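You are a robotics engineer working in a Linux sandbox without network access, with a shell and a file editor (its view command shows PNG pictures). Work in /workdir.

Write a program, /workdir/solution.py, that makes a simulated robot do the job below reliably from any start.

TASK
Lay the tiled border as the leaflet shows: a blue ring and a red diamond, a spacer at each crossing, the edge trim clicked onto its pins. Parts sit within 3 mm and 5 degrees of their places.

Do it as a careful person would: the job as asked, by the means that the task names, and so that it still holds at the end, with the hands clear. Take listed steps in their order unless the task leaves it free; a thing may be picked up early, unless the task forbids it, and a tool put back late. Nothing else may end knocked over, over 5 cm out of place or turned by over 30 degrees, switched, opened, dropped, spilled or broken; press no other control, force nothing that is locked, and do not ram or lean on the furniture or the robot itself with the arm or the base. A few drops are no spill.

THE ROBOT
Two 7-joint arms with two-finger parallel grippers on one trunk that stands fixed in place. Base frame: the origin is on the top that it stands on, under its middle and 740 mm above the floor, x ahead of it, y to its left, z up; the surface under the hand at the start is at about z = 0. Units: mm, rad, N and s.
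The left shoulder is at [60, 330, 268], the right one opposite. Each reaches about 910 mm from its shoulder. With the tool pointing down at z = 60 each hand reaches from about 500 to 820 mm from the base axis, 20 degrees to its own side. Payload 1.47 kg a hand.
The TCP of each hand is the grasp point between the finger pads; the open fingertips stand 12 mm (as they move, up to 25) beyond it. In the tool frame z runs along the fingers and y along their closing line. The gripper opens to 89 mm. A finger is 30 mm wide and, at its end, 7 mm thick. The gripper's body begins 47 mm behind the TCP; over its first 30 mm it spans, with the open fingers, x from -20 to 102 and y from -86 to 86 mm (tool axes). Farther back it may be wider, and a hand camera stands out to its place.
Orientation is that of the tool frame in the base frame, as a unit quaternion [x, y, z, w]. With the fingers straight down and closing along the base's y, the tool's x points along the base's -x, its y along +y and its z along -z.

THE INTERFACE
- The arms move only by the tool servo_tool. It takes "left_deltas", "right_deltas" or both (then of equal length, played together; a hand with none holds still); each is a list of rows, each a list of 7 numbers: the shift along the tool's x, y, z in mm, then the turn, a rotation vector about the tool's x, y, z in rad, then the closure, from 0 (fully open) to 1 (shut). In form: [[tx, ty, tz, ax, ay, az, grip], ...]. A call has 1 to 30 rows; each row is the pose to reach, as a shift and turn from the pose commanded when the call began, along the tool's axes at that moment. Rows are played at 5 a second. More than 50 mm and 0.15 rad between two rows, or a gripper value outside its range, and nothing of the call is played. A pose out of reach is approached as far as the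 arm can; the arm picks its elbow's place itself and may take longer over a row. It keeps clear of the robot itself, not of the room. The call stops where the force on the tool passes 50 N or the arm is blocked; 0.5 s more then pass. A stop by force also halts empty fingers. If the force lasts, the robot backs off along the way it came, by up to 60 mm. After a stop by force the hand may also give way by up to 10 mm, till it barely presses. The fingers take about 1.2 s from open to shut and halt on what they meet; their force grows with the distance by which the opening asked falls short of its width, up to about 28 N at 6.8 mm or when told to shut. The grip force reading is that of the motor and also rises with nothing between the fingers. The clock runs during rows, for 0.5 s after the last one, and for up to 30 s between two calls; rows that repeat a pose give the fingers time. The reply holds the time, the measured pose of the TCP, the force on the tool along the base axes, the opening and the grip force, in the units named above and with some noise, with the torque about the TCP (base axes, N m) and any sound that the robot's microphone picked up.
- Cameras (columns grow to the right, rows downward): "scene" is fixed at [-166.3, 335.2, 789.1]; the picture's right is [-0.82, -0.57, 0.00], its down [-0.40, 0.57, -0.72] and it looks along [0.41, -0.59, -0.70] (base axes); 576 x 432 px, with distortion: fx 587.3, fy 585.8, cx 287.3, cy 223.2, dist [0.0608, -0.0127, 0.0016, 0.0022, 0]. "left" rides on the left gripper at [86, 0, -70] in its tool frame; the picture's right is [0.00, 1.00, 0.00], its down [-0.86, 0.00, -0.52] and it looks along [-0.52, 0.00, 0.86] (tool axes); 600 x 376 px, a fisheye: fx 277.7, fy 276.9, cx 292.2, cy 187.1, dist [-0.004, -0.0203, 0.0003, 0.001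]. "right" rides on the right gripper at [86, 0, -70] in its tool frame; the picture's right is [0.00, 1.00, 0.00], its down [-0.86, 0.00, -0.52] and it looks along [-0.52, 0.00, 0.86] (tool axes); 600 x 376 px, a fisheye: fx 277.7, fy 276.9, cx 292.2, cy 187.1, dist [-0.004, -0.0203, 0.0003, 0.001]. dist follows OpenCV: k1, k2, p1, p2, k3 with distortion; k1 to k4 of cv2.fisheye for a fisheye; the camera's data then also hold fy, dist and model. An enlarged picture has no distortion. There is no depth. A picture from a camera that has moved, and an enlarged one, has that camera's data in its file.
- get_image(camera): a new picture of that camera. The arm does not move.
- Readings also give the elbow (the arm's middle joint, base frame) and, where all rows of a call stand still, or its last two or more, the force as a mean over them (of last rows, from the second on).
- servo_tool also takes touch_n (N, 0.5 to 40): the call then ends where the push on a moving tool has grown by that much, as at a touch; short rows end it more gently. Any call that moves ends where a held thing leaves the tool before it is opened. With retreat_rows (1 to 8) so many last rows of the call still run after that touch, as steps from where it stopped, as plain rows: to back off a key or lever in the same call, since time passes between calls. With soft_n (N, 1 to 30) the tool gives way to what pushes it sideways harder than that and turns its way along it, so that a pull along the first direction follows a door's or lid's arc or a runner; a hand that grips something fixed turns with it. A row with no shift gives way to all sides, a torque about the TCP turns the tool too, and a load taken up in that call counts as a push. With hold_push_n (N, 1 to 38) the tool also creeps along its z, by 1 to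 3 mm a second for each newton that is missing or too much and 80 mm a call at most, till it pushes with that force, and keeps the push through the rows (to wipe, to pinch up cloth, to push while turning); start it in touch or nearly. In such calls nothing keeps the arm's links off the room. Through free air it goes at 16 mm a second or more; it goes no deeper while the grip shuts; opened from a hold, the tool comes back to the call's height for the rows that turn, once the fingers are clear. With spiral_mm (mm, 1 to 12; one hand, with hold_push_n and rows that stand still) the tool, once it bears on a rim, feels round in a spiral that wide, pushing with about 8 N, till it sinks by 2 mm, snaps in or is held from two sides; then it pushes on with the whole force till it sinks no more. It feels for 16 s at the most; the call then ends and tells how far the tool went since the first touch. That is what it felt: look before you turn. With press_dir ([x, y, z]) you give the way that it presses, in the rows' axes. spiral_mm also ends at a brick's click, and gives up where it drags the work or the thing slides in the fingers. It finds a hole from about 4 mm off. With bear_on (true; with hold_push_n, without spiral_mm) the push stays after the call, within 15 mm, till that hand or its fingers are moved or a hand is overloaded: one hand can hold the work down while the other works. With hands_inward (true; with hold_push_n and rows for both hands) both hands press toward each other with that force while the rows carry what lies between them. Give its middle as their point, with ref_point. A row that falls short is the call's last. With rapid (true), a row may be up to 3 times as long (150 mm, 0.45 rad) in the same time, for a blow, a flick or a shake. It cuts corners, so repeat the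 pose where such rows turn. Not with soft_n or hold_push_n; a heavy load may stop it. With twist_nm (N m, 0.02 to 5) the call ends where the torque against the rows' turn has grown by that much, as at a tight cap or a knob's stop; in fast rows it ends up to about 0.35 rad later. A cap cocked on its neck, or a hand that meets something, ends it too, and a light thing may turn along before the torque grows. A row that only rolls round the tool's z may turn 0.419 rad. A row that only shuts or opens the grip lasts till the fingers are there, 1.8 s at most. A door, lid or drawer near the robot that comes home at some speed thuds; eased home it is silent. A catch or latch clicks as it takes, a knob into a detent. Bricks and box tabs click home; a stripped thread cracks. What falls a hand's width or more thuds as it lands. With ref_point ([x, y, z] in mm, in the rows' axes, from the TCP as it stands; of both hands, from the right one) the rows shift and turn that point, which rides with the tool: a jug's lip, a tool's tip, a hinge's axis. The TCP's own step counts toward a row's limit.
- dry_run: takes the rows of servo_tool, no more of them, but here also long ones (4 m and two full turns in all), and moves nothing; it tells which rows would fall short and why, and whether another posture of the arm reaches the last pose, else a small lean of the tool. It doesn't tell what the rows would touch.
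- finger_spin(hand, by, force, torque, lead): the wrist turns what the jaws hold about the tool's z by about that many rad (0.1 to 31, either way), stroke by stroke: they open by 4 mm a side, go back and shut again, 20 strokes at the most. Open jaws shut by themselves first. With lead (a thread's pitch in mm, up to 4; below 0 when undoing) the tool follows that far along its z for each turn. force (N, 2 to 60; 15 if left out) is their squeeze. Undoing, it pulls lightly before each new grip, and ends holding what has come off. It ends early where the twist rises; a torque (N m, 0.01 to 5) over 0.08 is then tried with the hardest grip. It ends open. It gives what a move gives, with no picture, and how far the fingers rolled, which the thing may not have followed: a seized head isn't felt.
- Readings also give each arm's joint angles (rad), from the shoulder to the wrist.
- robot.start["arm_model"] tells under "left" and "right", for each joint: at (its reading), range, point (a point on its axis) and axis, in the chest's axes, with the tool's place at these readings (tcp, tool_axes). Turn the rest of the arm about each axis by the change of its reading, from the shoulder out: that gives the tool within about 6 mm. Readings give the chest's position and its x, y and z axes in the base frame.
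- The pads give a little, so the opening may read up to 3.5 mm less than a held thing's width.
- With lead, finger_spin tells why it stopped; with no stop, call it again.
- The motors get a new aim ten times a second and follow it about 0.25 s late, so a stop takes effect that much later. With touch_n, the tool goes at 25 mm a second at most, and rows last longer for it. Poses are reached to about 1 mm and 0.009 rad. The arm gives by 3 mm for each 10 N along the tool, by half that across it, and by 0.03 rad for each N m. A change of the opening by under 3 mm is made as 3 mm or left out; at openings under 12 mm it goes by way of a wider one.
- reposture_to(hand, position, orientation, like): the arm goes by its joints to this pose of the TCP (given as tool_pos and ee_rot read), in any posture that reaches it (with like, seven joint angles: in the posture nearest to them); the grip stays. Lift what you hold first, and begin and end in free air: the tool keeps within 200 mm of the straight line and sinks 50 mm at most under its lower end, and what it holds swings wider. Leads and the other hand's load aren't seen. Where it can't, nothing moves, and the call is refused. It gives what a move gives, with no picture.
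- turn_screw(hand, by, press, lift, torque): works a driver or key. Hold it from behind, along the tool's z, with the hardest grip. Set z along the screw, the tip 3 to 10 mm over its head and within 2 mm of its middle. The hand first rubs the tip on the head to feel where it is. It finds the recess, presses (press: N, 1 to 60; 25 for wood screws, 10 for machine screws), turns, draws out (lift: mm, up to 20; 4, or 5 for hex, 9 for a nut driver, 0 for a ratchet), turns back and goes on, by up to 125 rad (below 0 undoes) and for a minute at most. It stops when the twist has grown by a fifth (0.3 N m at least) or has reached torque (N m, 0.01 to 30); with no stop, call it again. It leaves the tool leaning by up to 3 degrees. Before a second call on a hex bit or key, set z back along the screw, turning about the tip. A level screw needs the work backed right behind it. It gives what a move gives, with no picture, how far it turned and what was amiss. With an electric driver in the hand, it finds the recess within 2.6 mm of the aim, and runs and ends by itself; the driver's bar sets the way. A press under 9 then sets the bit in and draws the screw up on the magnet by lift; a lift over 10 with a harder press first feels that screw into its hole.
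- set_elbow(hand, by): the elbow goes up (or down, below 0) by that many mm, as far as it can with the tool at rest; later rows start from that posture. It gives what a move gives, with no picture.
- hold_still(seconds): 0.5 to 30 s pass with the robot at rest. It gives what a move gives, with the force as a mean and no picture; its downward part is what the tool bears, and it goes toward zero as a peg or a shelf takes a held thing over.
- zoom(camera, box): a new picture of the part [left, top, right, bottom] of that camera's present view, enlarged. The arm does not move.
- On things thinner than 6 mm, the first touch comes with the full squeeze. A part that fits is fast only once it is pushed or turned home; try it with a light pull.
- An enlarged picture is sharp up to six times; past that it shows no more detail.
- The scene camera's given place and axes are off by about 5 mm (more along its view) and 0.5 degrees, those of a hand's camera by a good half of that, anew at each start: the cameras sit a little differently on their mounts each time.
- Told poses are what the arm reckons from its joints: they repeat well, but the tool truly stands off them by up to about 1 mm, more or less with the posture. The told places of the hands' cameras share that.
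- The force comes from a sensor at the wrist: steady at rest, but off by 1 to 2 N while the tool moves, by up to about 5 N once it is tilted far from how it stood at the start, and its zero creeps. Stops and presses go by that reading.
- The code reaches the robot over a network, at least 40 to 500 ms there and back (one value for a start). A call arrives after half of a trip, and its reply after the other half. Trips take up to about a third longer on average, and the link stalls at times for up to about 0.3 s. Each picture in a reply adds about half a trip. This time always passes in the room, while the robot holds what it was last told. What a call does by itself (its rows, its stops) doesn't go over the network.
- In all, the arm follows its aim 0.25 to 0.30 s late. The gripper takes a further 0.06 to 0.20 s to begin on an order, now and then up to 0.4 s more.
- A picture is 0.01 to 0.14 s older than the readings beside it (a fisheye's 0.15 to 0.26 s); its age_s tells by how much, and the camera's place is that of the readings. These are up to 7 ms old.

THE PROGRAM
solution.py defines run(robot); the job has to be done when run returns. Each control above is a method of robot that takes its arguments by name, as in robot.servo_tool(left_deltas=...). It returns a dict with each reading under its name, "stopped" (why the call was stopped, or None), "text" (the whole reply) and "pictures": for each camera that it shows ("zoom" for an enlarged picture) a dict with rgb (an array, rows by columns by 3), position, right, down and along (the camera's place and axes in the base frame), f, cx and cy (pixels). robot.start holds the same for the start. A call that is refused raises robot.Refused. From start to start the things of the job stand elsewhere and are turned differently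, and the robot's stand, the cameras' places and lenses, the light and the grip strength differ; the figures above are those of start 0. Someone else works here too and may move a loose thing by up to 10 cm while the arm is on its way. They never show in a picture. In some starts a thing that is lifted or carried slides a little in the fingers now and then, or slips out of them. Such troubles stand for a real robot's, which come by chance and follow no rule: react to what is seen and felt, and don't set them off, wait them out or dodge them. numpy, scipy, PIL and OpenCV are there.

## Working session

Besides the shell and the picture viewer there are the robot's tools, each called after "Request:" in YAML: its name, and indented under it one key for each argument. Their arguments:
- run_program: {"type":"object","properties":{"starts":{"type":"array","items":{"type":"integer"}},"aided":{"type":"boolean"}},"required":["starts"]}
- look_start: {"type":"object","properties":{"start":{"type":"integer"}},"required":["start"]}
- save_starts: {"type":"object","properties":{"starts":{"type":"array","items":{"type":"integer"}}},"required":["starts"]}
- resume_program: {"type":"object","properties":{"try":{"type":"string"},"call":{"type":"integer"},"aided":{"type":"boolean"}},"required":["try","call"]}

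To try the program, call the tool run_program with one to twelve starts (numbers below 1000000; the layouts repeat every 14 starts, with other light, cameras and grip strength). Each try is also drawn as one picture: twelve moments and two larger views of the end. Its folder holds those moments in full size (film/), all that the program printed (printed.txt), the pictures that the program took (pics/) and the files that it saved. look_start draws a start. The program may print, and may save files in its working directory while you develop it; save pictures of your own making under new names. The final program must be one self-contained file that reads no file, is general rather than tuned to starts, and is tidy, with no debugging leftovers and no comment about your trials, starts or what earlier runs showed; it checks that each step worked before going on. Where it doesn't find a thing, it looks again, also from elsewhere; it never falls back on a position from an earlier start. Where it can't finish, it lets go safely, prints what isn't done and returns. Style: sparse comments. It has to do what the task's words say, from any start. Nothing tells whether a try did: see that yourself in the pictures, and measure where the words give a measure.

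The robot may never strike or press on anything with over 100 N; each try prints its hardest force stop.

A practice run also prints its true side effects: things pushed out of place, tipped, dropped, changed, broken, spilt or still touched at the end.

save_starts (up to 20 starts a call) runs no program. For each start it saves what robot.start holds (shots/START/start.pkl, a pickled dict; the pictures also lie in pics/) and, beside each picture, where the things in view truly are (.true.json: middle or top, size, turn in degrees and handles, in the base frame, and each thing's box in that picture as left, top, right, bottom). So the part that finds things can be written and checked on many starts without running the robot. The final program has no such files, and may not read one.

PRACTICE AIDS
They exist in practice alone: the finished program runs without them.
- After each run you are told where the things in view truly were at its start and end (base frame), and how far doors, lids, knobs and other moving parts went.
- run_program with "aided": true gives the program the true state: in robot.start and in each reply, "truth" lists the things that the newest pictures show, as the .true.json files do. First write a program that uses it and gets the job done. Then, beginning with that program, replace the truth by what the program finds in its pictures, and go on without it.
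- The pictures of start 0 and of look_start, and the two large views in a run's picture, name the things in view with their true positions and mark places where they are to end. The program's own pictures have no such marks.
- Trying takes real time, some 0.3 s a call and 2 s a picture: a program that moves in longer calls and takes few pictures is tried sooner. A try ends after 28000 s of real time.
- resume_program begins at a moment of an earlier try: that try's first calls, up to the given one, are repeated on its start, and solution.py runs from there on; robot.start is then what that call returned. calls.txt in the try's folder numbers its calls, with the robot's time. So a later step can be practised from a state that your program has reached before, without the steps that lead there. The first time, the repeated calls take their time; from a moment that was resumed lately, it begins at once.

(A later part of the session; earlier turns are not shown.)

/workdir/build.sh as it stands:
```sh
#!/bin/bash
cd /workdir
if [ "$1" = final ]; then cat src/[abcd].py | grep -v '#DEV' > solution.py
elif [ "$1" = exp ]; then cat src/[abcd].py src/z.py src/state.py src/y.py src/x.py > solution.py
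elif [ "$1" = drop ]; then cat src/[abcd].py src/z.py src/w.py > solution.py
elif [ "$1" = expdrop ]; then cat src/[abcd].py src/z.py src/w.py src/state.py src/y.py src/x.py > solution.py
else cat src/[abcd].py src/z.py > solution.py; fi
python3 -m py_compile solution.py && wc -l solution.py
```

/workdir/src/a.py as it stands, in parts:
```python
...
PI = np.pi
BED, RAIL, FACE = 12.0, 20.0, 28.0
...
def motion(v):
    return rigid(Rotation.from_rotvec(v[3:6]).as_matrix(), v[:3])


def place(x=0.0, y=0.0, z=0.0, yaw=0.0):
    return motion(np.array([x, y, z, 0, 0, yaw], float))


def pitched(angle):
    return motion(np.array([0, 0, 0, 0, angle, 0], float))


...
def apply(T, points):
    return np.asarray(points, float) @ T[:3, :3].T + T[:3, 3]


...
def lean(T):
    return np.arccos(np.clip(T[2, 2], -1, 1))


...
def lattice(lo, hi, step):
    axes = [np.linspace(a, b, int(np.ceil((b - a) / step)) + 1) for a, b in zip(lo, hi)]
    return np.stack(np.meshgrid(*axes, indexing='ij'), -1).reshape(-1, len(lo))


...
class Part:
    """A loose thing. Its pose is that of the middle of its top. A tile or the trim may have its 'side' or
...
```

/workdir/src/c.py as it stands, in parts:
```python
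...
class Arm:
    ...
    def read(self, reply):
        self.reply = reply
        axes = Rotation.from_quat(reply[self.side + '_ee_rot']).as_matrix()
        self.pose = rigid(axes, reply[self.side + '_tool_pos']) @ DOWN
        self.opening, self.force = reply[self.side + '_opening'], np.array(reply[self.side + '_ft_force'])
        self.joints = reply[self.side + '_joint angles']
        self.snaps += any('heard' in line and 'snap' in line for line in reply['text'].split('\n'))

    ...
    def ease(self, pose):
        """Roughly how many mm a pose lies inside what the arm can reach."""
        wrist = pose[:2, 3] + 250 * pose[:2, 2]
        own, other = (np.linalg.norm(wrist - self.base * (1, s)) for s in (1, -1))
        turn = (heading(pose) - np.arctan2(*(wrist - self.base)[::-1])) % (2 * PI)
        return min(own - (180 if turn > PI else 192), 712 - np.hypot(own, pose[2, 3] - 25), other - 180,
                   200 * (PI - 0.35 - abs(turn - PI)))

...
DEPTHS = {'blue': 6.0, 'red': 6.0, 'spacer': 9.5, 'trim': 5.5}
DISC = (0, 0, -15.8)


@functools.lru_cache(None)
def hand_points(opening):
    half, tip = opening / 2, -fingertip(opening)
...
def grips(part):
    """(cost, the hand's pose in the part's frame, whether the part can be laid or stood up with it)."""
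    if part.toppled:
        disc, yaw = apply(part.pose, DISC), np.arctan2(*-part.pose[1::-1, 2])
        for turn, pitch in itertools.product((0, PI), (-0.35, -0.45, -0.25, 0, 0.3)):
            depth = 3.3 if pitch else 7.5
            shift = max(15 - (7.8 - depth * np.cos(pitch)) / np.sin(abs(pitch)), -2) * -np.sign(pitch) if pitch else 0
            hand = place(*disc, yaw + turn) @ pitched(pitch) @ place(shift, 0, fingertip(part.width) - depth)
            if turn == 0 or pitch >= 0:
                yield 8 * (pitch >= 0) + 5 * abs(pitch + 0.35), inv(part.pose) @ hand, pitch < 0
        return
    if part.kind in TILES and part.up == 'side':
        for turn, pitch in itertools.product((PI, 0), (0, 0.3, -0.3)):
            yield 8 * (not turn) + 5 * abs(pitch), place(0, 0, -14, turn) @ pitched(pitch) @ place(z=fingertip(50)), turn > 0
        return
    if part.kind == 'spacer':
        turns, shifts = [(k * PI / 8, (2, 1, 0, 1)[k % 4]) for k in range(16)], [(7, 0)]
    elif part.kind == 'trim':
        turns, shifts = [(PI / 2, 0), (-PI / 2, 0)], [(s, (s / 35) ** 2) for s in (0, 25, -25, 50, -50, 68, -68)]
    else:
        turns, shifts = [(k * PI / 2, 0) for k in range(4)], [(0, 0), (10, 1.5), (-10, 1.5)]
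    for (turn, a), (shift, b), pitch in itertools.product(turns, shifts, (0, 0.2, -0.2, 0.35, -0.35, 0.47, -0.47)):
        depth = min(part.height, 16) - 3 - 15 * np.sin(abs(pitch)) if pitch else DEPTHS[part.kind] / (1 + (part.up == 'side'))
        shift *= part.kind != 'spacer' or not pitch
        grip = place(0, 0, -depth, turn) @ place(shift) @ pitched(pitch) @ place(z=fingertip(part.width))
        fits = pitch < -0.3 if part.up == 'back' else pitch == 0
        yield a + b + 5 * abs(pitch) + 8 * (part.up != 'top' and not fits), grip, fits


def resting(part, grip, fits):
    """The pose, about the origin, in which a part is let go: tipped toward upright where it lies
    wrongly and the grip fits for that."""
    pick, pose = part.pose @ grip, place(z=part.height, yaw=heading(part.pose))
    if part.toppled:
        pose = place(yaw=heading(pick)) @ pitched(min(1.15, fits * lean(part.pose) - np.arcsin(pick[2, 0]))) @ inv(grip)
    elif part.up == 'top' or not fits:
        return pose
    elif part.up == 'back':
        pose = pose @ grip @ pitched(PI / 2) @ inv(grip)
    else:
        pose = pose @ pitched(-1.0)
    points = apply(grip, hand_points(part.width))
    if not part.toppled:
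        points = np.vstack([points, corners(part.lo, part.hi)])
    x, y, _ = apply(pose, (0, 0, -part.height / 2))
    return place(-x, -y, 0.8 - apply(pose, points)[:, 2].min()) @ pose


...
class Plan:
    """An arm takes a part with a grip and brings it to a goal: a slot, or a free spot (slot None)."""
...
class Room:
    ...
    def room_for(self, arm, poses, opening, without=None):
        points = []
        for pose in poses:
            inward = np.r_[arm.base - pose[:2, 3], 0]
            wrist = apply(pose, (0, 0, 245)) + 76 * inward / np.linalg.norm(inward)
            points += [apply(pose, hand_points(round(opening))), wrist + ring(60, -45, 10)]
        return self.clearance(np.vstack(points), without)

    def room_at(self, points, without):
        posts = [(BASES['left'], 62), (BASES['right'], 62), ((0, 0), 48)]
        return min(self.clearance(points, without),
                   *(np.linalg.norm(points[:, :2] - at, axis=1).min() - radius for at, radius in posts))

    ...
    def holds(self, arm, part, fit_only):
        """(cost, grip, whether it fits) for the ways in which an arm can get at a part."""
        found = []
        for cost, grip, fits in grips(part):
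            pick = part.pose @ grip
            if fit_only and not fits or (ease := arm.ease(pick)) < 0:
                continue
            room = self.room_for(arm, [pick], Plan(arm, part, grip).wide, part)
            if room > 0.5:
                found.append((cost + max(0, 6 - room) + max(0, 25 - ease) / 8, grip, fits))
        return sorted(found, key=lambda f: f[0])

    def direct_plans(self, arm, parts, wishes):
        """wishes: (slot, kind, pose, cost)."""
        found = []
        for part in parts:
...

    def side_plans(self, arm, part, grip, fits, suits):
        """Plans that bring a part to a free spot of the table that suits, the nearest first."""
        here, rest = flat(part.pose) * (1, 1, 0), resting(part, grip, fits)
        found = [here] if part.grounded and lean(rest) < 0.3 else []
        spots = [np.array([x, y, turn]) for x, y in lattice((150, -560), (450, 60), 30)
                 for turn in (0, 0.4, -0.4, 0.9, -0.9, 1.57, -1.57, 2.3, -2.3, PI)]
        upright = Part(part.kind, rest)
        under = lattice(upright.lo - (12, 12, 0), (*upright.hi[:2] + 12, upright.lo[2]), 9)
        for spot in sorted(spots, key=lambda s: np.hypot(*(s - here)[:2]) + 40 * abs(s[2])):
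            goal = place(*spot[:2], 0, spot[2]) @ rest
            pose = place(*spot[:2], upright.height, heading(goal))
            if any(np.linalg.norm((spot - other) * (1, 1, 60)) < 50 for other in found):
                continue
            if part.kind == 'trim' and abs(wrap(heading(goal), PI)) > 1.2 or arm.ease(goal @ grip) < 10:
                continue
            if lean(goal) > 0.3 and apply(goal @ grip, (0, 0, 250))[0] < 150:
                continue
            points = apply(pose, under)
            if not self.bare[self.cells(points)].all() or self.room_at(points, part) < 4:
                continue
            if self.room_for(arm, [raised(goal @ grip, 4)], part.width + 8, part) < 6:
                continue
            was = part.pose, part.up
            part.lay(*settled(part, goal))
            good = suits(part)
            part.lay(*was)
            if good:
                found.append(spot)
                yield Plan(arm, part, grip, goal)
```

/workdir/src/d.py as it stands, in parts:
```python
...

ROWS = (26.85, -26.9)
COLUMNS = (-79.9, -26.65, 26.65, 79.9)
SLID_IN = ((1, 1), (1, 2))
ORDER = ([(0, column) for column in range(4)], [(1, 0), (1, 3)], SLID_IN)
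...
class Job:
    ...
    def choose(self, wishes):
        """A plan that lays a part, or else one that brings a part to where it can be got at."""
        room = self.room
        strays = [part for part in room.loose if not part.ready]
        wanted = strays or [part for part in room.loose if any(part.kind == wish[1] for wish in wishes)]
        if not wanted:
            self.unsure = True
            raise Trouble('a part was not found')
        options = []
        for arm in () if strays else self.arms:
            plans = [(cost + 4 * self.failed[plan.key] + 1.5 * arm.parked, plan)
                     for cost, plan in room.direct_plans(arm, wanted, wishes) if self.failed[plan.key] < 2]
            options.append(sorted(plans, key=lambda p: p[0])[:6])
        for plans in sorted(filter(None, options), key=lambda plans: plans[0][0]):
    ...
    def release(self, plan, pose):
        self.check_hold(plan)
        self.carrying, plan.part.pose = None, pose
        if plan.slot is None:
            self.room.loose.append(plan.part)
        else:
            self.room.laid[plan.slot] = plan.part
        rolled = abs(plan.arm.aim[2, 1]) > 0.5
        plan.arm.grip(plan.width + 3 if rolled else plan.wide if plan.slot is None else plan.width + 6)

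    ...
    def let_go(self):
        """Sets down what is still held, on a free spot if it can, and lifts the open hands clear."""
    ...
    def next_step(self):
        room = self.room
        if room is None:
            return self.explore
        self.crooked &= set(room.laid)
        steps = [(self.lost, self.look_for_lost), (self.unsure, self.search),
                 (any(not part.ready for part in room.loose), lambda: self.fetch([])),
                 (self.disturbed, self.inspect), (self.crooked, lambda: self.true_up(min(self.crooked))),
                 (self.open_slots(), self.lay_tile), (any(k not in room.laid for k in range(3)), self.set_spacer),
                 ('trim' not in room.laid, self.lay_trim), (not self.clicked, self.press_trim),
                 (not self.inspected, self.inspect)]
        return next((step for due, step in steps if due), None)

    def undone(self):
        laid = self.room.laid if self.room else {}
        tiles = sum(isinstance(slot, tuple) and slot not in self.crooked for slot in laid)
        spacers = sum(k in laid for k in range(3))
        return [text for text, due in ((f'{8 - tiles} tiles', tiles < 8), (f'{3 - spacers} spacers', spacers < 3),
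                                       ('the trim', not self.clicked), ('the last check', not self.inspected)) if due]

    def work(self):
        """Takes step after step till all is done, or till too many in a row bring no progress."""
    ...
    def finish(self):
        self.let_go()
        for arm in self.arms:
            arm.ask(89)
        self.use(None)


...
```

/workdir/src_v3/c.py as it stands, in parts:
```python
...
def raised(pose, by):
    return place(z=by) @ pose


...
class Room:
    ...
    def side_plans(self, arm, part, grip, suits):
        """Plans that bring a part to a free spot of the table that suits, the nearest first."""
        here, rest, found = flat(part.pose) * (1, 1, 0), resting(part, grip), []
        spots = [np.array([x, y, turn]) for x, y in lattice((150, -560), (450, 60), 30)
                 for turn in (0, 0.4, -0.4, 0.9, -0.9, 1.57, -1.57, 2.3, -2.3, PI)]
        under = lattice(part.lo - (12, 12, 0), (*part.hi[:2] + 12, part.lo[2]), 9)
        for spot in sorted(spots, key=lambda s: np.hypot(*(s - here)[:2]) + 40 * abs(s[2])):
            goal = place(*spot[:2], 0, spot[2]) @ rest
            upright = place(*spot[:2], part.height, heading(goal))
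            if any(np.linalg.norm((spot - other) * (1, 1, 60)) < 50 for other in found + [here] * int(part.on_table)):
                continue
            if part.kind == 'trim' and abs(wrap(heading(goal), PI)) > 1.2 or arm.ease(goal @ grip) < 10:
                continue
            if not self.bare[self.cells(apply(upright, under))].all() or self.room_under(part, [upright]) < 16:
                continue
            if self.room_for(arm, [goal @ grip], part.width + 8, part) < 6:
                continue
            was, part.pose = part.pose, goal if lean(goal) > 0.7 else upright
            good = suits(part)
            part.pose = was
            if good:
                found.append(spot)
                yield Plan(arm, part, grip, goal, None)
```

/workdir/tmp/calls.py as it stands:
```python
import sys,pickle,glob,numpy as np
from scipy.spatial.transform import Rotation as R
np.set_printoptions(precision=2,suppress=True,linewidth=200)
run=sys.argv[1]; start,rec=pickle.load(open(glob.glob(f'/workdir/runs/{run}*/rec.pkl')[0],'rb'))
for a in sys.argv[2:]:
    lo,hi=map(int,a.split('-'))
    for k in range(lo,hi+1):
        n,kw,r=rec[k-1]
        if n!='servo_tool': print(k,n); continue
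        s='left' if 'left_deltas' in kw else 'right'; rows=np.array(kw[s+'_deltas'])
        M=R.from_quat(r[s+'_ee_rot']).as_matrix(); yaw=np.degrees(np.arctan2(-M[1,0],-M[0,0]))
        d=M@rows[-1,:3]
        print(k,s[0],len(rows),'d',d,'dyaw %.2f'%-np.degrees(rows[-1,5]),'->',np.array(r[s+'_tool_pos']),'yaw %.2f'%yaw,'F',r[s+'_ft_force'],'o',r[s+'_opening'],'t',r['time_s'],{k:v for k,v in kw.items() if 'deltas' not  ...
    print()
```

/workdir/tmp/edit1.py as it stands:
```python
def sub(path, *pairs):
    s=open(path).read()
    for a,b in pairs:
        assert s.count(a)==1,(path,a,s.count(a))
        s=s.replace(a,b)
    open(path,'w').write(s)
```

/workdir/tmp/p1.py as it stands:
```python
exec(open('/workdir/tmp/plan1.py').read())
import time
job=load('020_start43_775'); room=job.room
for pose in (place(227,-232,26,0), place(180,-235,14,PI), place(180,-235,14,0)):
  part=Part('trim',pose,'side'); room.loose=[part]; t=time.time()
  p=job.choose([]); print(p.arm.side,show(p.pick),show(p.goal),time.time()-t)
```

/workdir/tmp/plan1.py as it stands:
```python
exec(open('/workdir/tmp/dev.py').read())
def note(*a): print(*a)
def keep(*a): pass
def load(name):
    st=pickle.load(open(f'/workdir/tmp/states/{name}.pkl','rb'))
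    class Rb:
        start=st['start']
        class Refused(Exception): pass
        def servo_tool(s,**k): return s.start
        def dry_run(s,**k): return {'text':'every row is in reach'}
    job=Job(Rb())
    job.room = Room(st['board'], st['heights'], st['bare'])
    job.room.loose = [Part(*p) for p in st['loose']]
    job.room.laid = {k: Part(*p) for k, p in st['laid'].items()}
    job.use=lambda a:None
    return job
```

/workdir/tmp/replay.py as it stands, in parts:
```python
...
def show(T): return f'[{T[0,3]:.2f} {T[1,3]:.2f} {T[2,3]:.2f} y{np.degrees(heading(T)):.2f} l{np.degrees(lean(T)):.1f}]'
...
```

```bash
cd /workdir; python3 tmp/calls.py 025_start43 39-47 | cut -c1-330; python3 - <<'EOF'
import pickle
s,rec=pickle.load(open('/workdir/runs/025_start43/rec.pkl','rb'))
for k in (43,44,45): print(rec[k-1][2]['text'][:900]); print()
EOF
```

```text
39 r 6 d [  0.   0. -24.] dyaw -0.00 -> [172.6 -86.6  35.9] yaw -89.51 F [-0.5, -0.1, 0.6] o 28.2 t 1097.0 {'touch_n': 5} 
40 r 3 d [0. 0. 0.] dyaw -0.00 -> [172.5 -86.6  35.9] yaw -89.51 F [-0.6, -0.5, 0.7] o 16.0 t 1098.8 {} 
41 r 3 d [ 0.  0. 35.] dyaw -0.00 -> [172.7 -86.4  71.2] yaw -89.51 F [-0.8, 0.0, -0.2] o 16.0 t 1100.0 {} 
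42 r 12 d [  5.85  27.97 -33.66] dyaw 0.02 -> [204.3 -57.9  58.5] yaw -89.60 F [-0.5, 0.2, 0.1] o 16.0 t 1103.0 {} 
43 r 2 d [-0.01 -0.   -2.97] dyaw 0.00 -> [204.4 -57.9  54.9] yaw -89.60 F [-0.6, 0.2, 0.0] o 16.0 t 1104.0 {} 
44 r 12 d [ -0.    -0.09 -32.  ] dyaw -0.00 -> [204.3 -57.7  27.4] yaw -89.63 F [-0.2, 0.1, 0.8] o 16.0 t 1106.8 {'touch_n': 3.5} S
45 r 3 d [0. 0. 0.] dyaw -0.00 -> [204.1 -57.8  28.2] yaw -89.60 F [-1.2, -0.4, 4.3] o 18.9 t 1108.2 {} 
46 r 6 d [16.83  0.14 10.81] dyaw -0.00 -> [220.7 -58.2  38.5] yaw -89.63 F [-0.6, 0.2, 0.3] o 19.2 t 1110.0 {} 
47 r 3 d [-0.11  0.06 60.  ] dyaw -0.00 -> [221.3 -58.1  98.6] yaw -89.60 F [-0.5, 0.1, 0.4] o 19.2 t 1111.4 {} 

time_s: 1104.0
left_tool_pos: [320.2, 250.0, 330.0]
left_ee_rot: [-0.707, 0.707, -0.001, 0.001]
left_ft_force: [0.1, -0.1, 0.3]
left_wrist_torque: [-0.02, 0.02, 0.0]
left_opening: 89.0
left_grip_force: 0.0
left_joint angles: [0.538, -0.723, -0.161, 2.353, -0.106, 1.504, -1.147]
left_elbow: [-69.1, 417.1, 522.0]
right_tool_pos: [204.4, -57.9, 54.9]
right_ee_rot: [0.618, 0.622, -0.341, -0.338]
right_ft_force: [-0.6, 0.2, 0.0]
right_wrist_torque: [-0.01, -0.17, 0.08]
right_opening: 16.0
right_grip_force: 27.5
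right_joint angles: [0.756, 0.431, -0.082, 2.211, 0.579, 1.429, -1.286]
right_elbow: [186.9, -216.9, 512.9]
right joints allow a turn about the tool's z of: [4.712, -1.92]
chest position: [-0.1, 0.0, 268.0]
chest axes: [[1.0, 0.0, 0.0], [0.0, 1.0, 0.0], [0.0, 0.0, 1.0]]

time_s: 1106.8
left_tool_pos: [320.2, 250.0, 330.0]
left_ee_rot: [-0.707, 0.707, -0.001, 0.001]
left_ft_force: [0.2, 0.1, 0.3]
left_wrist_torque: [-0.04, 0.03, 0.0]
left_opening: 89.0
left_grip_force: 0.0
left_joint angles: [0.538, -0.723, -0.161, 2.353, -0.106, 1.504, -1.147]
left_elbow: [-69.1, 417.1, 522.0]
right_tool_pos: [204.3, -57.7, 27.4]
right_ee_rot: [0.619, 0.622, -0.341, -0.337]
right_ft_force: [-0.2, 0.1, 0.8]
right_wrist_torque: [-0.02, -0.14, 0.07]
right_opening: 16.0
right_grip_force: 28.0
right_joint angles: [0.749, 0.503, -0.07, 2.201, 0.592, 1.375, -1.318]
right_elbow: [200.2, -205.0, 500.0]
right joints allow a turn about the tool's z of: [4.712, -2.967]
chest position: [-0.1, 0.0, 268.0]
chest axes: [[1.0, 0.0, 0.0], [0.0, 1.0, 0.0], [0.0, 0.0, 1.0]]
stopped in row 11 (right hand): the force on the tool changed by as much as was asked; the commanded pose now lies on 

time_s: 1108.2
left_tool_pos: [320.2, 250.0, 330.0]
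left_ee_rot: [-0.707, 0.707, -0.001, 0.001]
left_ft_force: [0.1, 0.0, 0.2]
left_mean force: [0.12, -0.02, 0.23]
left_wrist_torque: [-0.03, 0.02, 0.0]
left_opening: 89.0
left_grip_force: 0.0
left_joint angles: [0.538, -0.723, -0.161, 2.353, -0.106, 1.504, -1.147]
left_elbow: [-69.1, 417.1, 522.0]
right_tool_pos: [204.1, -57.8, 28.2]
right_ee_rot: [0.619, 0.623, -0.34, -0.337]
right_ft_force: [-1.2, -0.4, 4.3]
right_mean force: [-1.06, -0.31, 3.84]
right_wrist_torque: [-0.01, -0.21, 0.02]
right_opening: 18.9
right_grip_force: 0.0
right_joint angles: [0.75, 0.499, -0.07, 2.201, 0.592, 1.375, -1.316]
right_elbow: [199.0, -205.9, 500.0]
right joints allow a turn about the tool's z of: [4.712, -2.967]
chest position: [-0.1, 0.0, 268.0]
chest axes: [[1.0, 0.0, 0.0], [0.0, 1.0, 0.0], [0.0, 0.0, 1.0]]
```

```bash
cd /workdir
python3 - <<'EOF'
exec(open('/workdir/tmp/edit1.py').read())
sub('src/c.py',("if pitch else DEPTHS[part.kind] / (1 + (part.up == 'side'))","if pitch else DEPTHS[part.kind]"),
("""        fits = pitch < -0.3 if part.up == 'back' else pitch == 0
""","""        if part.up == 'side' and not pitch:
            yield b, place(z=-5) @ pitched(0.35) @ raised(grip, depth), True
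        fits = pitch < -0.3 if part.up == 'back' else pitch == 0 and part.up == 'top'
"""),
("pose = pose @ pitched(-1.0)","pose = pose @ pitched(-1.1 if part.kind == 'trim' else -1.0)"))
sub('src/d.py',("plan.width + 3 if rolled","plan.width + 5 if rolled"))
EOF
cat > src/x.py <<'EOF'


def experiment(job):
    step, n = job.next_step, [0]
    def next_step():
        n[0] += 1
        return step() if n[0] < 9 else None
    job.next_step = next_step
    job.let_go()
    job.work()
    job.finish()
    print(job.undone())
EOF
./build.sh exp; python3 tmp/p1.py
```

```text
1940 solution.py
right [227.00 -207.00 45.69 yaw -90.00 lean 0.00] [180.00 -205.71 14.00 yaw 0.00 lean 0.00] 0.08482742309570312
right [180.00 -205.00 30.66 yaw -90.00 lean 11.46] [180.00 -176.19 14.00 yaw 180.00 lean 0.00] 0.04851865768432617
right [188.64 -235.00 32.66 yaw 90.00 lean 20.05] [156.24 -117.14 14.28 yaw 180.00 lean 63.03] 0.1930539608001709
```

Request:
resume_program:
  try: "020_start43"
  call: 775

```text
start 43: the program ran to its end; ended at 1170 s after 86 calls; force stops 2, the hardest at 50 N; side effects: none; picture: runs/026_start43/film.png
truly, at the start (base frame, mm): blue cement tile middle [373.0, -44.0, 8.0], turned 1.0 degrees; blue cement tile middle [370.0, -543.0, 8.0], turned -89.0 degrees; blue cement tile middle [288.0, 73.0, 8.0], turned 82.0 degrees; blue cement tile middle [219.0, -443.0, 8.0], turned -177.0 degrees; red cement tile middle [373.0, -466.0, 8.0], turned 86.0 degrees; red cement tile middle [266.0, -6.0, 8.0], turned 176.0 degrees; red cement tile middle [294.0, -430.0, 8.0], turned 1.0 degrees; red cement tile middle [385.0, 53.0, 8.0], turned -94.0 degrees; green cross spacer middle [202.0, -70.0, 13.0], turned -54.0 degrees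; green cross spacer middle [107.0, -22.0, 13.0], turned -75.0 degrees; green cross spacer middle [143.0, 91.0, 13.0], turned -64.0 degrees; front edge trim middle [196.0, -228.0, 8.0], turned -90.0 degrees; leaflet middle [533.0, -273.0, 133.0], turned -91.0 degrees; red handwheel middle [360.0, 230.0, 11.0], turned -90.0 degrees; chrome cover dome middle [275.0, 190.0, 12.0], turned -90.0 degrees
truly, at the end (base frame, mm): blue cement tile middle [332.0, -150.0, 20.0], turned -180.0 degrees; blue cement tile middle [278.0, -150.0, 20.0], turned -90.0 degrees; blue cement tile middle [332.0, -203.0, 20.0], turned 90.0 degrees; blue cement tile middle [278.0, -203.0, 20.0], turned 0.0 degrees; red cement tile middle [279.0, -310.0, 20.0], turned 0.0 degrees; red cement tile middle [332.0, -310.0, 20.0], turned 90.0 degrees; red cement tile middle [332.0, -257.0, 20.0], turned 180.0 degrees; red cement tile middle [278.0, -257.0, 20.0], turned -90.0 degrees; green cross spacer middle [306.0, -284.0, 32.0], turned -90.0 degrees; green cross spacer middle [306.0, -177.0, 32.0], turned -90.0 degrees; green cross spacer middle [306.0, -230.0, 32.0], turned -89.0 degrees; front edge trim middle [200.0, -174.0, 7.0], turned -93.0 degrees; red handwheel middle [360.0, 230.0, 11.0], turned -90.0 degrees; chrome cover dome middle [275.0, 190.0, 12.0], turned -90.0 degrees; blue index button middle [270.0, 275.0, 7.0], turned -90.0 degrees; brass bonnet middle [190.0, 205.0, 29.0], turned -90.0 degrees
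Setback: the grip missed
Setback: the grip missed
Setback: the grip missed
['the trim', 'the last check']
```

```bash
cd /workdir; cut -c1-200 runs/026*/log.txt | head -70
```

```text
  0 resumed at 1027.3 1027.3
  9   lost trim top 13 None 0.6
  9   lost trim side 40 [227.49 -230.06 26.58 y0.36 l1.7] 0.88
 11 plan right trim [227.49 -230.06 26.58 y-179.64 l1.7] pick [218.79 -161.72 43.93 y-89.42 l18.9] -> None [156.24 -176.15 14.28 y-179.64 l63.0]
 15   elbow right [ 125.  -573.9] [37.9, -555.0, 461.9]
 16   spot trim [226.19 -231.23 26.04 y-179.84 l2.0] 0.99 moved 1.8
 20   cut right [218.30 -162.80 49.10 y-89.84 l18.3] aim [218.01 -163.41 45.55 y-89.92 l18.1] [-0.9, 0.0, 0.6] stops so far: 1, the hardest at 50 N | stopped in row 2 (right hand): the force on the to
 20   grip 0.0 22.5
 20 TROUBLE the grip missed 
 28   lost trim top 7 None 0.6
 28   lost trim side 1 None 0.6
 28   lost trim side 40 [233.70 -231.12 25.50 y-1.50 l1.6] 0.88
 30 plan right trim [233.70 -231.12 25.50 y178.50 l1.6] pick [232.99 -276.13 42.10 y-91.34 l11.5] -> None [180.00 -176.19 14.00 y178.50 l0.0]
 33   elbow right [  77.  -618.1] [-105.0, -425.0, 496.8]
 34   spot trim [232.68 -231.09 25.85 y178.38 l1.5] 0.92 moved 1.0
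 38   grip 16.0 27.5
 46 plan right trim [180.00 -176.19 14.00 y178.50 l0.0] pick [172.67 -125.98 32.66 y-91.50 l20.1] -> None [156.24 -146.83 14.28 y178.50 l63.0]
 49   spot trim [181.59 -175.42 14.00 y178.80 l0.0] 0.99 moved 1.8
 53   cut right [175.40 -124.50 35.70 y-91.15 l20.4] aim [175.40 -124.70 34.00 y-91.15 l20.1] [-0.5, -0.7, 2.0] stops so far: 1, the hardest at 50 N | stopped in row 3 (right hand): the held thing lef
 53   grip 0.0 21.1
 53 TROUBLE the grip missed 
 61   lost trim top 16 None 0.6
 61   lost trim side 1 None 0.6
 61   lost trim side 40 [194.74 -174.95 13.92 y-3.16 l0.7] 0.91
 63 plan right trim [194.74 -174.95 14.00 y176.84 l0.0] pick [187.50 -149.51 32.66 y-93.16 l20.1] -> None [155.87 -174.08 14.28 y-160.24 l63.0]
 66   spot trim [193.91 -174.35 14.00 y176.85 l0.0] 1.00 moved 1.0
 70   cut right [185.60 -147.30 36.40 y-93.13 l20.1] aim [186.66 -148.92 32.66 y-93.15 l20.1] [-0.7, 0.0, 0.6] stops so far: 2, the hardest at 50 N | stopped in row 1 (right hand): the force on the to
 70   grip 0.0 22.5
 70 TROUBLE the grip missed 
 79   elbow right [-163.1 -440.1] [-50.1, -270.0, 538.1]
 80 dry left 9 left hand would fall short: row 8, 9 (row 8: the arm would meet the other arm; short by 43.0 mm and 0.052 rad; no clear posture reaches the last pose from here; it does with the tool tu
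 81 dry left 10 left hand would fall short: row 8, 9, 10 (row 8: the arm would meet the other arm; short by 45.0 mm and 0.07 rad; no clear posture reaches the last pose from here; it does with the too
 84   lost trim top 17 None 0.6
 84   lost trim side 1 [201.46 -174.50 14.32 y177.24 l0.2] 0.69
 84   lost trim side 40 [201.20 -174.76 18.03 y-3.14 l2.0] 0.88
 86 END sim [1169.6] real 181 cpu 38 {'servo_tool': (43, 96), 'dry_run': (28, 34), 'zoom': (8, 6), 'set_elbow': (3, 4), 'get_image': (4, 3)}
```

```bash
cd /workdir
python3 - <<'EOF'
exec(open('/workdir/tmp/edit1.py').read())
sub('src/c.py',("""            yield b, place(z=-5) @ pitched(0.35) @ raised(grip, depth), True
""","""            yield b, raised(grip, depth - 2.3), True
"""),
("pose = pose @ pitched(-1.1 if part.kind == 'trim' else -1.0)","pose = pose @ pitched(-0.945)"))
sub('src/d.py',("plan.width + 5 if rolled","plan.width + 3 if rolled"))
EOF
./build.sh exp; python3 tmp/p1.py
```

```text
1940 solution.py
right [227.00 -207.00 48.89 yaw -90.00 lean 0.00] [414.33 -58.10 15.48 yaw 0.00 lean 54.14] 0.27007293701171875
right [180.00 -167.00 36.89 yaw -90.00 lean 0.00] [155.23 -144.46 15.48 yaw -157.08 lean 54.14] 0.10234332084655762
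left [180.00 -167.00 36.89 yaw 90.00 lean 0.00] [414.33 -58.10 15.48 yaw 0.00 lean 54.14] 0.17453861236572266
```

Request:
resume_program:
  try: "020_start43"
  call: 775

```text
start 43: the program ran to its end; ended at 1165 s after 82 calls; force stops 0; side effects: none; picture: runs/027_start43/film.png
truly, at the start (base frame, mm): blue cement tile middle [373.0, -44.0, 8.0], turned 1.0 degrees; blue cement tile middle [370.0, -543.0, 8.0], turned -89.0 degrees; blue cement tile middle [288.0, 73.0, 8.0], turned 82.0 degrees; blue cement tile middle [219.0, -443.0, 8.0], turned -177.0 degrees; red cement tile middle [373.0, -466.0, 8.0], turned 86.0 degrees; red cement tile middle [266.0, -6.0, 8.0], turned 176.0 degrees; red cement tile middle [294.0, -430.0, 8.0], turned 1.0 degrees; red cement tile middle [385.0, 53.0, 8.0], turned -94.0 degrees; green cross spacer middle [202.0, -70.0, 13.0], turned -54.0 degrees; green cross spacer middle [107.0, -22.0, 13.0], turned -75.0 degrees; green cross spacer middle [143.0, 91.0, 13.0], turned -64.0 degrees; front edge trim middle [196.0, -228.0, 8.0], turned -90.0 degrees; leaflet middle [533.0, -273.0, 133.0], turned -91.0 degrees; red handwheel middle [360.0, 230.0, 11.0], turned -90.0 degrees; chrome cover dome middle [275.0, 190.0, 12.0], turned -90.0 degrees
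truly, at the end (base frame, mm): blue cement tile middle [332.0, -150.0, 20.0], turned -180.0 degrees; blue cement tile middle [278.0, -150.0, 20.0], turned -90.0 degrees; blue cement tile middle [332.0, -203.0, 20.0], turned 90.0 degrees; blue cement tile middle [278.0, -203.0, 20.0], turned 0.0 degrees; red cement tile middle [279.0, -310.0, 20.0], turned 0.0 degrees; red cement tile middle [332.0, -310.0, 20.0], turned 90.0 degrees; red cement tile middle [332.0, -257.0, 20.0], turned 180.0 degrees; red cement tile middle [278.0, -257.0, 20.0], turned -90.0 degrees; green cross spacer middle [306.0, -284.0, 32.0], turned -90.0 degrees; green cross spacer middle [306.0, -177.0, 32.0], turned -90.0 degrees; green cross spacer middle [306.0, -230.0, 32.0], turned -89.0 degrees; front edge trim middle [144.0, -88.0, 8.0], turned -67.0 degrees; red handwheel middle [360.0, 230.0, 11.0], turned -90.0 degrees; chrome cover dome middle [275.0, 190.0, 12.0], turned -90.0 degrees; blue index button middle [270.0, 275.0, 7.0], turned -90.0 degrees; brass bonnet middle [190.0, 205.0, 29.0], turned -90.0 degrees
Setback: the grip missed
Setback: a part slipped from the fingers
['the trim', 'the last check']
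```

```bash
cd /workdir; cut -c1-200 runs/027*/log.txt | head -70
```

```text
  0 resumed at 1027.3 1027.3
  9   lost trim top 14 None 0.6
  9   lost trim side 40 [227.26 -232.09 26.72 y0.12 l1.1] 0.88
 11 plan right trim [227.26 -232.09 26.72 y-179.88 l1.1] pick [227.65 -207.04 49.54 y-89.88 l1.1] -> None [185.67 -87.61 15.48 y-179.88 l54.1]
 14   spot trim [226.74 -231.87 26.43 y180.00 l1.0] 0.97 moved 0.6
 18   cut right [228.30 -206.50 54.90 y-90.32 l0.7] aim [227.10 -207.02 49.48 y-90.00 l1.0] [-5.3, -2.8, 16.1] 
 18   grip 0.0 22.4
 18 TROUBLE the grip missed 
 20   cut right [227.60 -206.70 115.20 y-89.84 l0.7] aim [228.30 -206.50 120.00 y-90.32 l0.7] [-0.5, 0.0, 0.5] 
 26   lost trim top 12 None 0.6
 26   lost trim side 1 [228.70 -231.69 24.93 y179.78 l2.1] 0.9
 28 plan right trim [228.70 -231.69 24.93 y179.78 l2.1] pick [229.53 -231.73 47.81 y-90.22 l2.1] -> None [155.23 -85.43 15.48 y-157.30 l54.1]
 31   spot trim [228.33 -232.06 25.21 y179.73 l2.0] 0.99 moved 0.5
 35   grip 16.0 28.0
 48   lost trim top 16 None 0.6
 48   lost trim side 40 [144.69 -89.86 14.15 y23.33 l1.2] 0.92
 50 plan right trim [144.69 -89.86 14.00 y-156.67 l0.0] pick [144.69 -89.86 36.89 y-66.67 l0.0] -> None [155.21 -85.37 15.48 y-156.67 l54.1]
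 53   spot trim [144.02 -90.20 14.00 y-156.84 l0.0] 0.88 moved 0.8
 57   grip 16.0 28.0
 61 TROUBLE a part slipped from the fingers 
 70   lost trim top 17 [145.74 -88.82 15.40 y23.26 l0.3] 0.91
 78    study [-0.6  -0.3   0.11] 1.00/211 0.72/128 1.00/110 1.00/108 1.00/104 1.00/127 1.00/109 1.00/106 1.00/102
 78    study [-0.06  0.48  0.06] 1.00/210 1.00/115 0.95/120 0.98/108 0.79/107 1.00/113 1.00/120 1.00/107 1.00/107
 78   inspect (0, 0) [-0.31 0.09 0.00 y-0.06 l0.0] 0.85
 78   inspect (0, 3) [-0.26 -0.31 0.00 y-0.18 l0.0] 0.97
 78   inspect (0, 1) [-0.01 0.00 0.00 y-0.08 l0.0] 1.00
 78   inspect (0, 2) [-0.11 -0.23 0.00 y-0.18 l0.0] 0.90
 78   inspect (1, 0) [0.23 -0.31 0.00 y0.13 l0.0] 1.00
 78   inspect (1, 3) [-0.30 -0.18 0.00 y-0.16 l0.0] 1.00
 78   inspect (1, 1) [0.18 0.15 0.00 y0.30 l0.0] 1.00
 78   inspect (1, 2) [0.05 0.09 0.00 y-0.39 l0.0] 1.00
 78   inspect 0 [-0.63 -0.40 0.30 y0.10 l0.6] 0.93
 78   inspect 1 [0.43 0.23 0.23 y0.09 l0.7] 0.84
 78   inspect 2 [-0.06 -1.05 0.32 y0.03 l1.1] 0.94
 78     slits (0, 0) 3.4
 78     slits (0, 3) 3.5
 78     slits (0, 1) 3.08
 78     slits (0, 2) 3.08
 78     slits (1, 0) 3.4
 78     slits (1, 3) 3.5
 78     slits (1, 1) 3.08
 78     slits (1, 2) 3.08
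 82   elbow right [ -96. -311.] [-57.0, -272.9, 536.1]
 82 END sim [1164.9] real 171 cpu 28 {'servo_tool': (45, 107), 'dry_run': (23, 24), 'zoom': (10, 9), 'get_image': (3, 2), 'set_elbow': (1, 1)}
```

```bash
cd /workdir
python3 - <<'EOF'
exec(open('/workdir/tmp/edit1.py').read())
sub('src/c.py',("""        if part.up == 'side' and not pitch:
            yield b, raised(grip, depth - 2.3), True
        fits = pitch < -0.3 if part.up == 'back' else pitch == 0 and part.up == 'top'
""","""        fits = pitch < -0.3 if part.up == 'back' else pitch == 0
"""),
("pose = pose @ pitched(-0.945)","pose = pose @ pitched(-1.0)"),
("""            if lean(goal) > 0.3 and apply(goal @ grip, (0, 0, 250))[0] < 150:
                continue
""",""),
("if self.room_for(arm, [raised(goal @ grip, 4)], part.width + 8, part) < 6:","if self.room_for(arm, [goal @ grip], part.width + 8, part) < 6:"),
("""    def side_plans(self, arm, part, grip, fits, suits):
        \"\"\"Plans that bring a part to a free spot of the table that suits, the nearest first.\"\"\"
""","""    def propped_plans(self, arm, trim, grip):
        \"\"\"Plans that roll the trim off its side. One end rests on a tile, which leaves room for the lower finger.\"\"\"
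        slope, found = motion(np.array([0, 0, 0, -np.arcsin(FACE / 201), 0, 0])), []
        for side, x, turn, flip in itertools.product((1, -1), (-27, 27), (0, 0.4, -0.4), (0, PI)):
            edge = self.board @ place(x, 105 * side, FACE, turn + PI * (side < 0)) @ slope @ place(0, 88, 0, flip)
            goal = edge @ pitched(-1.08) @ place(8, 0, 14)
            if (int(x < 0), 3 * (side > 0)) in self.laid and self.room_for(arm, [goal @ grip], 24, trim) > 6:
                if self.room_at(apply(edge, lattice((-16, -80 - 33 * (flip > 0), 0), (10, 113 - 33 * (flip > 0), 0), 9)), trim) > 2:
                    found.append((arm.ease(goal @ grip), Plan(arm, trim, grip, goal)))
        return [plan for ease, plan in sorted(found, key=lambda f: -f[0]) if ease > 10]

    def side_plans(self, arm, part, grip, fits, suits):
        \"\"\"Plans that bring a part to a free spot of the table that suits, the nearest first.\"\"\"
        if fits and part.kind == 'trim' and part.up == 'side':
            yield from self.propped_plans(arm, part, grip)
            return
"""))
sub('src/d.py',("""        strays = [part for part in room.loose if not part.ready]
        wanted = strays or [part for part in room.loose if any(part.kind == wish[1] for wish in wishes)]
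""","""        due = [part for part in room.loose if any(part.kind == wish[1] for wish in wishes)]
        strays = [part for part in room.loose if not (part.ready if part in due else part.grounded)]
        wanted = strays or due
"""),
("(any(not part.ready for part in room.loose), lambda","(any(not part.grounded for part in room.loose), lambda"))
EOF
cat > tmp/p1.py <<'EOF'
exec(open('/workdir/tmp/plan1.py').read())
import time
job=load('020_start43_775'); room=job.room
for pose in (place(227,-232,26,0),place(227,-232,26,PI), place(180,-235,14,PI), place(180,-235,14,0)):
  part=Part('trim',pose,'side'); room.loose=[part]; t=time.time()
  p=job.choose([('trim','trim',None,0)]); print(p.arm.side,show(p.pick),show(p.goal),show(p.goal@p.grip),apply(p.goal@p.grip,(0,0,250)),time.time()-t)
  print([(show(q.goal),round(q.arm.ease(q.goal@q.grip))) for q in room.propped_plans(p.arm,part,p.grip)])
EOF
./build.sh exp; python3 tmp/p1.py
```

```text
1951 solution.py
right [227.00 -207.00 45.69 yaw -90.00 lean 0.00] [252.15 -40.24 29.26 yaw -161.71 lean 62.18] [277.32 -55.02 41.93 yaw 108.29 lean 62.18] [473.7   46.58 158.62] 0.06251406669616699
[('[252.15 -40.24 29.26 yaw -161.71 lean 62.18]', 152)]
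left [227.00 -207.00 45.69 yaw 90.00 lean 0.00] [252.15 -40.24 29.26 yaw -161.71 lean 62.18] [257.90 -9.47 34.97 yaw 108.29 lean 62.18] [454.27  92.12 151.65] 0.07263779640197754
[('[252.15 -40.24 29.26 yaw -161.71 lean 62.18]', 251)]
left [180.00 -185.00 33.69 yaw 90.00 lean 0.00] [359.70 -39.91 29.26 yaw -17.93 lean 62.18] [325.05 -77.67 45.42 yaw -107.93 lean 62.18] [128.04  22.7  162.1 ] 0.08664560317993164
[('[359.70 -39.91 29.26 yaw -17.93 lean 62.18]', 36)]
left [180.00 -185.00 33.69 yaw 90.00 lean 0.00] [252.15 -40.24 29.26 yaw -161.71 lean 62.18] [287.03 -77.79 45.42 yaw -71.71 lean 62.18] [483.41  23.81 162.1 ] 0.10858273506164551
[('[252.15 -40.24 29.26 yaw -161.71 lean 62.18]', 55)]
```

```bash
cd /workdir; cat > tmp/p2.py <<'EOF'
exec(open('/workdir/tmp/plan1.py').read())
job=load('020_start43_775'); self=room=job.room
trim=Part('trim',place(227,-232,26,0),'side'); room.loose=[trim]
slope = motion(np.array([0, 0, 0, -np.arcsin(FACE / 201), 0, 0]))
G=[g for c,g,f in grips(trim) if f and abs(g[1,3])<1]
for side, x, turn, flip in itertools.product((1, -1), (-27, 27), (0, 0.4, -0.4), (0, PI)):
    edge = self.board @ place(x, 105 * side, FACE, turn + PI * (side < 0)) @ slope @ place(0, 88, 0, flip)
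    goal = edge @ pitched(-1.08) @ place(8, 0, 14)
    print(side,x,turn,round(flip),round(self.room_at(apply(edge, lattice((-16, -80 - 33 * (flip > 0), 0), (10, 113 - 33 * (flip > 0), 0), 9)), trim),1),[(round(self.room_for(a,[goal@g],24,trim),1),round(a.ease(goal@g))) for a in job.arms for g in G], round(apply(goal@G[0],hand_points(24))[:,2].min(),1))
EOF
python3 tmp/p2.py | sed 's/np.float..//g'
```

```text
1 -27 0 0 6.9 [((37.6), -70), (-1, 120), ((37.6), 132), (-1, -37)] 4.9
1 -27 0 3 6.9 [(-1, 152), ((-4.0), 110), (-1, 131), ((-4.0), 131)] -6.5
1 -27 0.4 0 0.8 [((25.4), -20), (-1, 32), ((25.4), 32), (-1, 32)] 4.9
1 -27 0.4 3 3.1 [(-1, 144), ((10.5), 144), (-1, 66), ((10.5), 231)] -6.5
1 -27 -0.4 0 3.2 [((34.1), -24), (-1, 84), ((34.1), 72), (-1, 18)] 4.9
1 -27 -0.4 3 0.9 [(-1, 182), ((-4.0), 67), (-1, 47), ((-4.0), 47)] -6.5
1 27 0 0 6.9 [((6.7), -36), (-1, 132), ((6.7), 132), (-1, -68)] 4.9
1 27 0 3 6.9 [(-1, 106), ((-4.0), 106), (-1, 87), ((-4.0), 87)] -6.5
1 27 0.4 0 0.8 [((0.0), 14), (-1, 26), ((0.0), 26), (-1, 25)] 4.9
1 27 0.4 3 3.2 [(-1, 104), ((-4.0), 104), (-1, 77), ((-4.0), 185)] -6.5
1 27 -0.4 0 3.2 [((10.5), -50), (-1, 96), ((10.5), 84), (-1, 57)] 4.9
1 27 -0.4 3 0.9 [(-1, 132), ((-4.0), 75), (-1, 6), ((-4.0), 6)] -6.5
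-1 -27 0 0 6.9 [((-4.0), 180), (-1, 232), ((-4.0), -190), (-1, -190)] 4.9
-1 -27 0 3 6.9 [(-1, -64), ((28.0), -76), (-1, -64), ((28.0), -64)] -6.5
-1 -27 0.4 0 0.9 [((-4.0), 144), (-1, 223), ((-4.0), -115), (-1, -115)] 4.9
-1 -27 0.4 3 3.2 [(-1, 23), ((32.4), -41), (-1, -149), ((32.4), -149)] -6.5
-1 -27 -0.4 0 3.2 [((0.0), 215), (-1, 260), ((-4.0), -238), (-1, -238)] 4.9
-1 -27 -0.4 3 0.8 [(-1, -131), ((-4.0), -143), (-1, -131), ((-4.0), -131)] -6.5
-1 27 0 0 6.9 [((-4.0), 179), (-1, 179), ((-4.0), -219), (-1, -219)] 4.9
-1 27 0 3 6.9 [(-1, -76), ((6.7), -64), (-1, -64), ((6.7), -64)] -6.5
-1 27 0.4 0 0.8 [((-4.0), 144), (-1, 169), ((-4.0), -148), (-1, -148)] 4.9
-1 27 0.4 3 3.2 [(-1, 27), ((10.5), -50), (-1, -153), ((10.5), -153)] -6.5
-1 27 -0.4 0 3.2 [((-4.0), 211), (-1, 211), ((-4.0), -262), (-1, -262)] 4.9
-1 27 -0.4 3 0.8 [(-1, -182), ((0.0), -170), (-1, -170), ((0.0), -170)] -6.5
```

```bash
cd /workdir
python3 - <<'EOF'
c=open('/workdir/src/c.py').read()
a=c.index("        slope, found = motion("); b=c.index("    def side_plans(")
c=c[:a]+'''        found = []
        for slot, turn, flip in itertools.product(CORNERS, (0, 0.4, -0.4, 0.75, -0.75), (0, PI)):
            x, y = ROWS[slot[0]], COLUMNS[slot[1]]
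            over = 25 / np.cos(turn)
            slope = motion(np.array([0, over, 0, -np.arcsin(FACE / (226 - over)), 0, 0]))
            edge = self.board @ place(x, y, FACE, turn + PI * (y < 0)) @ slope @ place(0, 113 - over)
            goal = edge @ place(yaw=flip) @ pitched(-1.08) @ place(8, 0, 14)
            if slot in self.laid and (ease := arm.ease(goal @ grip)) > 10 and self.room_for(arm, [goal @ grip], 24, trim) > 6:
                if self.room_at(apply(edge, lattice((-14, -55, 1), (14, 113, 1), 9)), trim) > 3:
                    found.append((abs(turn) - min(ease, 80) / 50, Plan(arm, trim, grip, goal)))
        return [plan for _, plan in sorted(found, key=lambda f: f[0])]

'''+c[b:]
c=c.replace("DISC = (0, 0, -15.8)\n","DISC = (0, 0, -15.8)\nROWS = (26.85, -26.9)\nCOLUMNS = (-79.9, -26.65, 26.65, 79.9)\nCORNERS = ((0, 0), (0, 3), (1, 0), (1, 3))\n")
open('/workdir/src/c.py','w').write(c)
d=open('/workdir/src/d.py').read()
d=d.replace("ROWS = (26.85, -26.9)\nCOLUMNS = (-79.9, -26.65, 26.65, 79.9)\n","")
open('/workdir/src/d.py','w').write(d)
EOF
cat > src/x.py <<'EOF'


def experiment(job):
    step, n = job.next_step, [0]
    def next_step():
        n[0] += 1
        return step() if n[0] < 14 else None
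    job.next_step = next_step
    job.let_go()
    job.work()
    job.finish()
    print(job.undone())
EOF
./build.sh exp; python3 tmp/p1.py
```

```text
1955 solution.py
right [227.00 -207.00 45.69 yaw -90.00 lean 0.00] [242.51 -42.33 29.43 yaw -161.76 lean 62.18] [267.68 -57.08 42.14 yaw 108.24 lean 62.18] [463.98  44.68 158.79] 0.06860852241516113
[('[242.51 -42.33 29.43 yaw -161.76 lean 62.18]', 158), ('[261.31 -61.30 30.00 yaw -141.89 lean 62.21]', 141), ('[207.56 -61.47 30.00 yaw -141.89 lean 62.21]', 175)]
right [227.00 -207.00 45.69 yaw -90.00 lean 0.00] [208.61 -400.01 30.00 yaw 142.24 lean 62.21] [237.24 -394.65 42.83 yaw -127.76 lean 62.21] [ 387.35 -557.06  159.4 ] 0.06257867813110352
[('[208.61 -400.01 30.00 yaw 142.24 lean 62.21]', 218), ('[350.62 -61.02 30.00 yaw -37.76 lean 62.21]', 10)]
right [180.00 -185.00 33.69 yaw -90.00 lean 0.00] [208.61 -400.01 30.00 yaw 142.24 lean 62.21] [254.04 -376.50 46.48 yaw -127.76 lean 62.21] [ 404.15 -538.91  163.05] 0.0649099349975586
[('[208.61 -400.01 30.00 yaw 142.24 lean 62.21]', 223), ('[350.62 -61.02 30.00 yaw -37.76 lean 62.21]', 16)]
right [180.00 -185.00 33.69 yaw -90.00 lean 0.00] [242.51 -42.33 29.43 yaw -161.76 lean 62.18] [277.39 -79.85 45.66 yaw 108.24 lean 62.18] [473.69  21.91 162.31] 0.11606216430664062
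[('[242.51 -42.33 29.43 yaw -161.76 lean 62.18]', 167), ('[207.56 -61.47 30.00 yaw -141.89 lean 62.21]', 179)]
```

Request:
resume_program:
  try: "020_start43"
  call: 775

```text
start 43: the program ran to its end; ended at 1169 s after 96 calls; force stops 0; side effects: none; picture: runs/028_start43/film.png
truly, at the start (base frame, mm): blue cement tile middle [373.0, -44.0, 8.0], turned 1.0 degrees; blue cement tile middle [370.0, -543.0, 8.0], turned -89.0 degrees; blue cement tile middle [288.0, 73.0, 8.0], turned 82.0 degrees; blue cement tile middle [219.0, -443.0, 8.0], turned -177.0 degrees; red cement tile middle [373.0, -466.0, 8.0], turned 86.0 degrees; red cement tile middle [266.0, -6.0, 8.0], turned 176.0 degrees; red cement tile middle [294.0, -430.0, 8.0], turned 1.0 degrees; red cement tile middle [385.0, 53.0, 8.0], turned -94.0 degrees; green cross spacer middle [202.0, -70.0, 13.0], turned -54.0 degrees; green cross spacer middle [107.0, -22.0, 13.0], turned -75.0 degrees; green cross spacer middle [143.0, 91.0, 13.0], turned -64.0 degrees; front edge trim middle [196.0, -228.0, 8.0], turned -90.0 degrees; leaflet middle [533.0, -273.0, 133.0], turned -91.0 degrees; red handwheel middle [360.0, 230.0, 11.0], turned -90.0 degrees; chrome cover dome middle [275.0, 190.0, 12.0], turned -90.0 degrees
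truly, at the end (base frame, mm): blue cement tile middle [332.0, -150.0, 20.0], turned -180.0 degrees; blue cement tile middle [278.0, -150.0, 20.0], turned -90.0 degrees; blue cement tile middle [332.0, -203.0, 20.0], turned 90.0 degrees; blue cement tile middle [278.0, -203.0, 20.0], turned 0.0 degrees; red cement tile middle [279.0, -310.0, 20.0], turned 0.0 degrees; red cement tile middle [332.0, -310.0, 20.0], turned 90.0 degrees; red cement tile middle [332.0, -257.0, 20.0], turned 180.0 degrees; red cement tile middle [279.0, -257.0, 20.0], turned -90.0 degrees; green cross spacer middle [306.0, -284.0, 32.0], turned -90.0 degrees; green cross spacer middle [306.0, -177.0, 32.0], turned -90.0 degrees; green cross spacer middle [306.0, -230.0, 32.0], turned -89.0 degrees; front edge trim middle [246.0, -230.0, 20.0], turned -90.0 degrees; red handwheel middle [360.0, 230.0, 11.0], turned -90.0 degrees; chrome cover dome middle [275.0, 190.0, 12.0], turned -90.0 degrees; blue index button middle [270.0, 275.0, 7.0], turned -90.0 degrees; brass bonnet middle [190.0, 205.0, 29.0], turned -90.0 degrees
[]
```

```bash
cd /workdir; grep -v "slits\|inspect\|study" runs/028*/log.txt | cut -c1-200 | head -70
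```

```text
  0 resumed at 1027.3 1027.3
  9   lost trim top 12 None 0.6
  9   lost trim side 40 [227.04 -231.77 24.86 y0.00 l1.8] 0.88
 11 plan right trim [227.04 -231.77 24.86 y-180.00 l1.8] pick [227.65 -206.87 44.66 y-90.00 l1.8] -> None [208.61 -400.01 30.00 y142.24 l62.2]
 14   spot trim [226.38 -232.05 25.15 y-179.95 l1.8] 1.00 moved 0.7
 18   grip 16.0 28.2
 31   lost trim top 17 [212.04 -400.56 30.53 y-43.15 l8.0] 0.88
 33 plan right trim [212.04 -400.56 30.53 y-43.15 l8.0] pick [216.90 -396.28 47.29 y-132.77 l12.6] -> None [210.00 -441.90 16.00 y-66.07 l0.0]
 37   spot trim [211.93 -400.54 30.50 y-43.08 l8.1] 0.87 moved 0.1
 41   grip 14.1 28.2
 57 plan right trim [210.00 -441.90 16.00 y-66.07 l0.0] pick [232.85 -431.76 35.64 y-156.07 l0.0] -> trim [247.02 -230.62 34.40 y0.18 l0.0]
 60   spot trim [210.79 -441.61 16.00 y-66.16 l0.0] 0.98 moved 0.8
 64   grip 14.1 27.7
 67   held [-57.63 -2.28 48.01 y0.15 l0.1] 0.89 slid [2.26 0.95 -0.32 y0.13 l0.4]
 75   down, left -0.3 [246.10 -203.40 53.80 y-90.00 l0.3] [-0.6 -0.2 -0.2]
 80   trim [-0.42 -0.16 1.62 y-0.24 l0.1] 0.98
 82   touch 1.2
 83   HEARD heard: snap
 83   press 18 [247.50 -230.10 52.40 y-89.84 l0.3] [-1.1 -1.1 15.3] heard: snap
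 84   eased [244.30 -231.90 52.40 y-89.84 l0.2] [-0.4 -0.4  1.2]
 96   elbow right [ -75.9 -291. ] [-61.0, -277.9, 535.1]
 96 END sim [1169.0] real 175 cpu 16 {'servo_tool': (60, 135), 'dry_run': (22, 14), 'zoom': (10, 8), 'get_image': (3, 2), 'set_elbow': (1, 1)}
```

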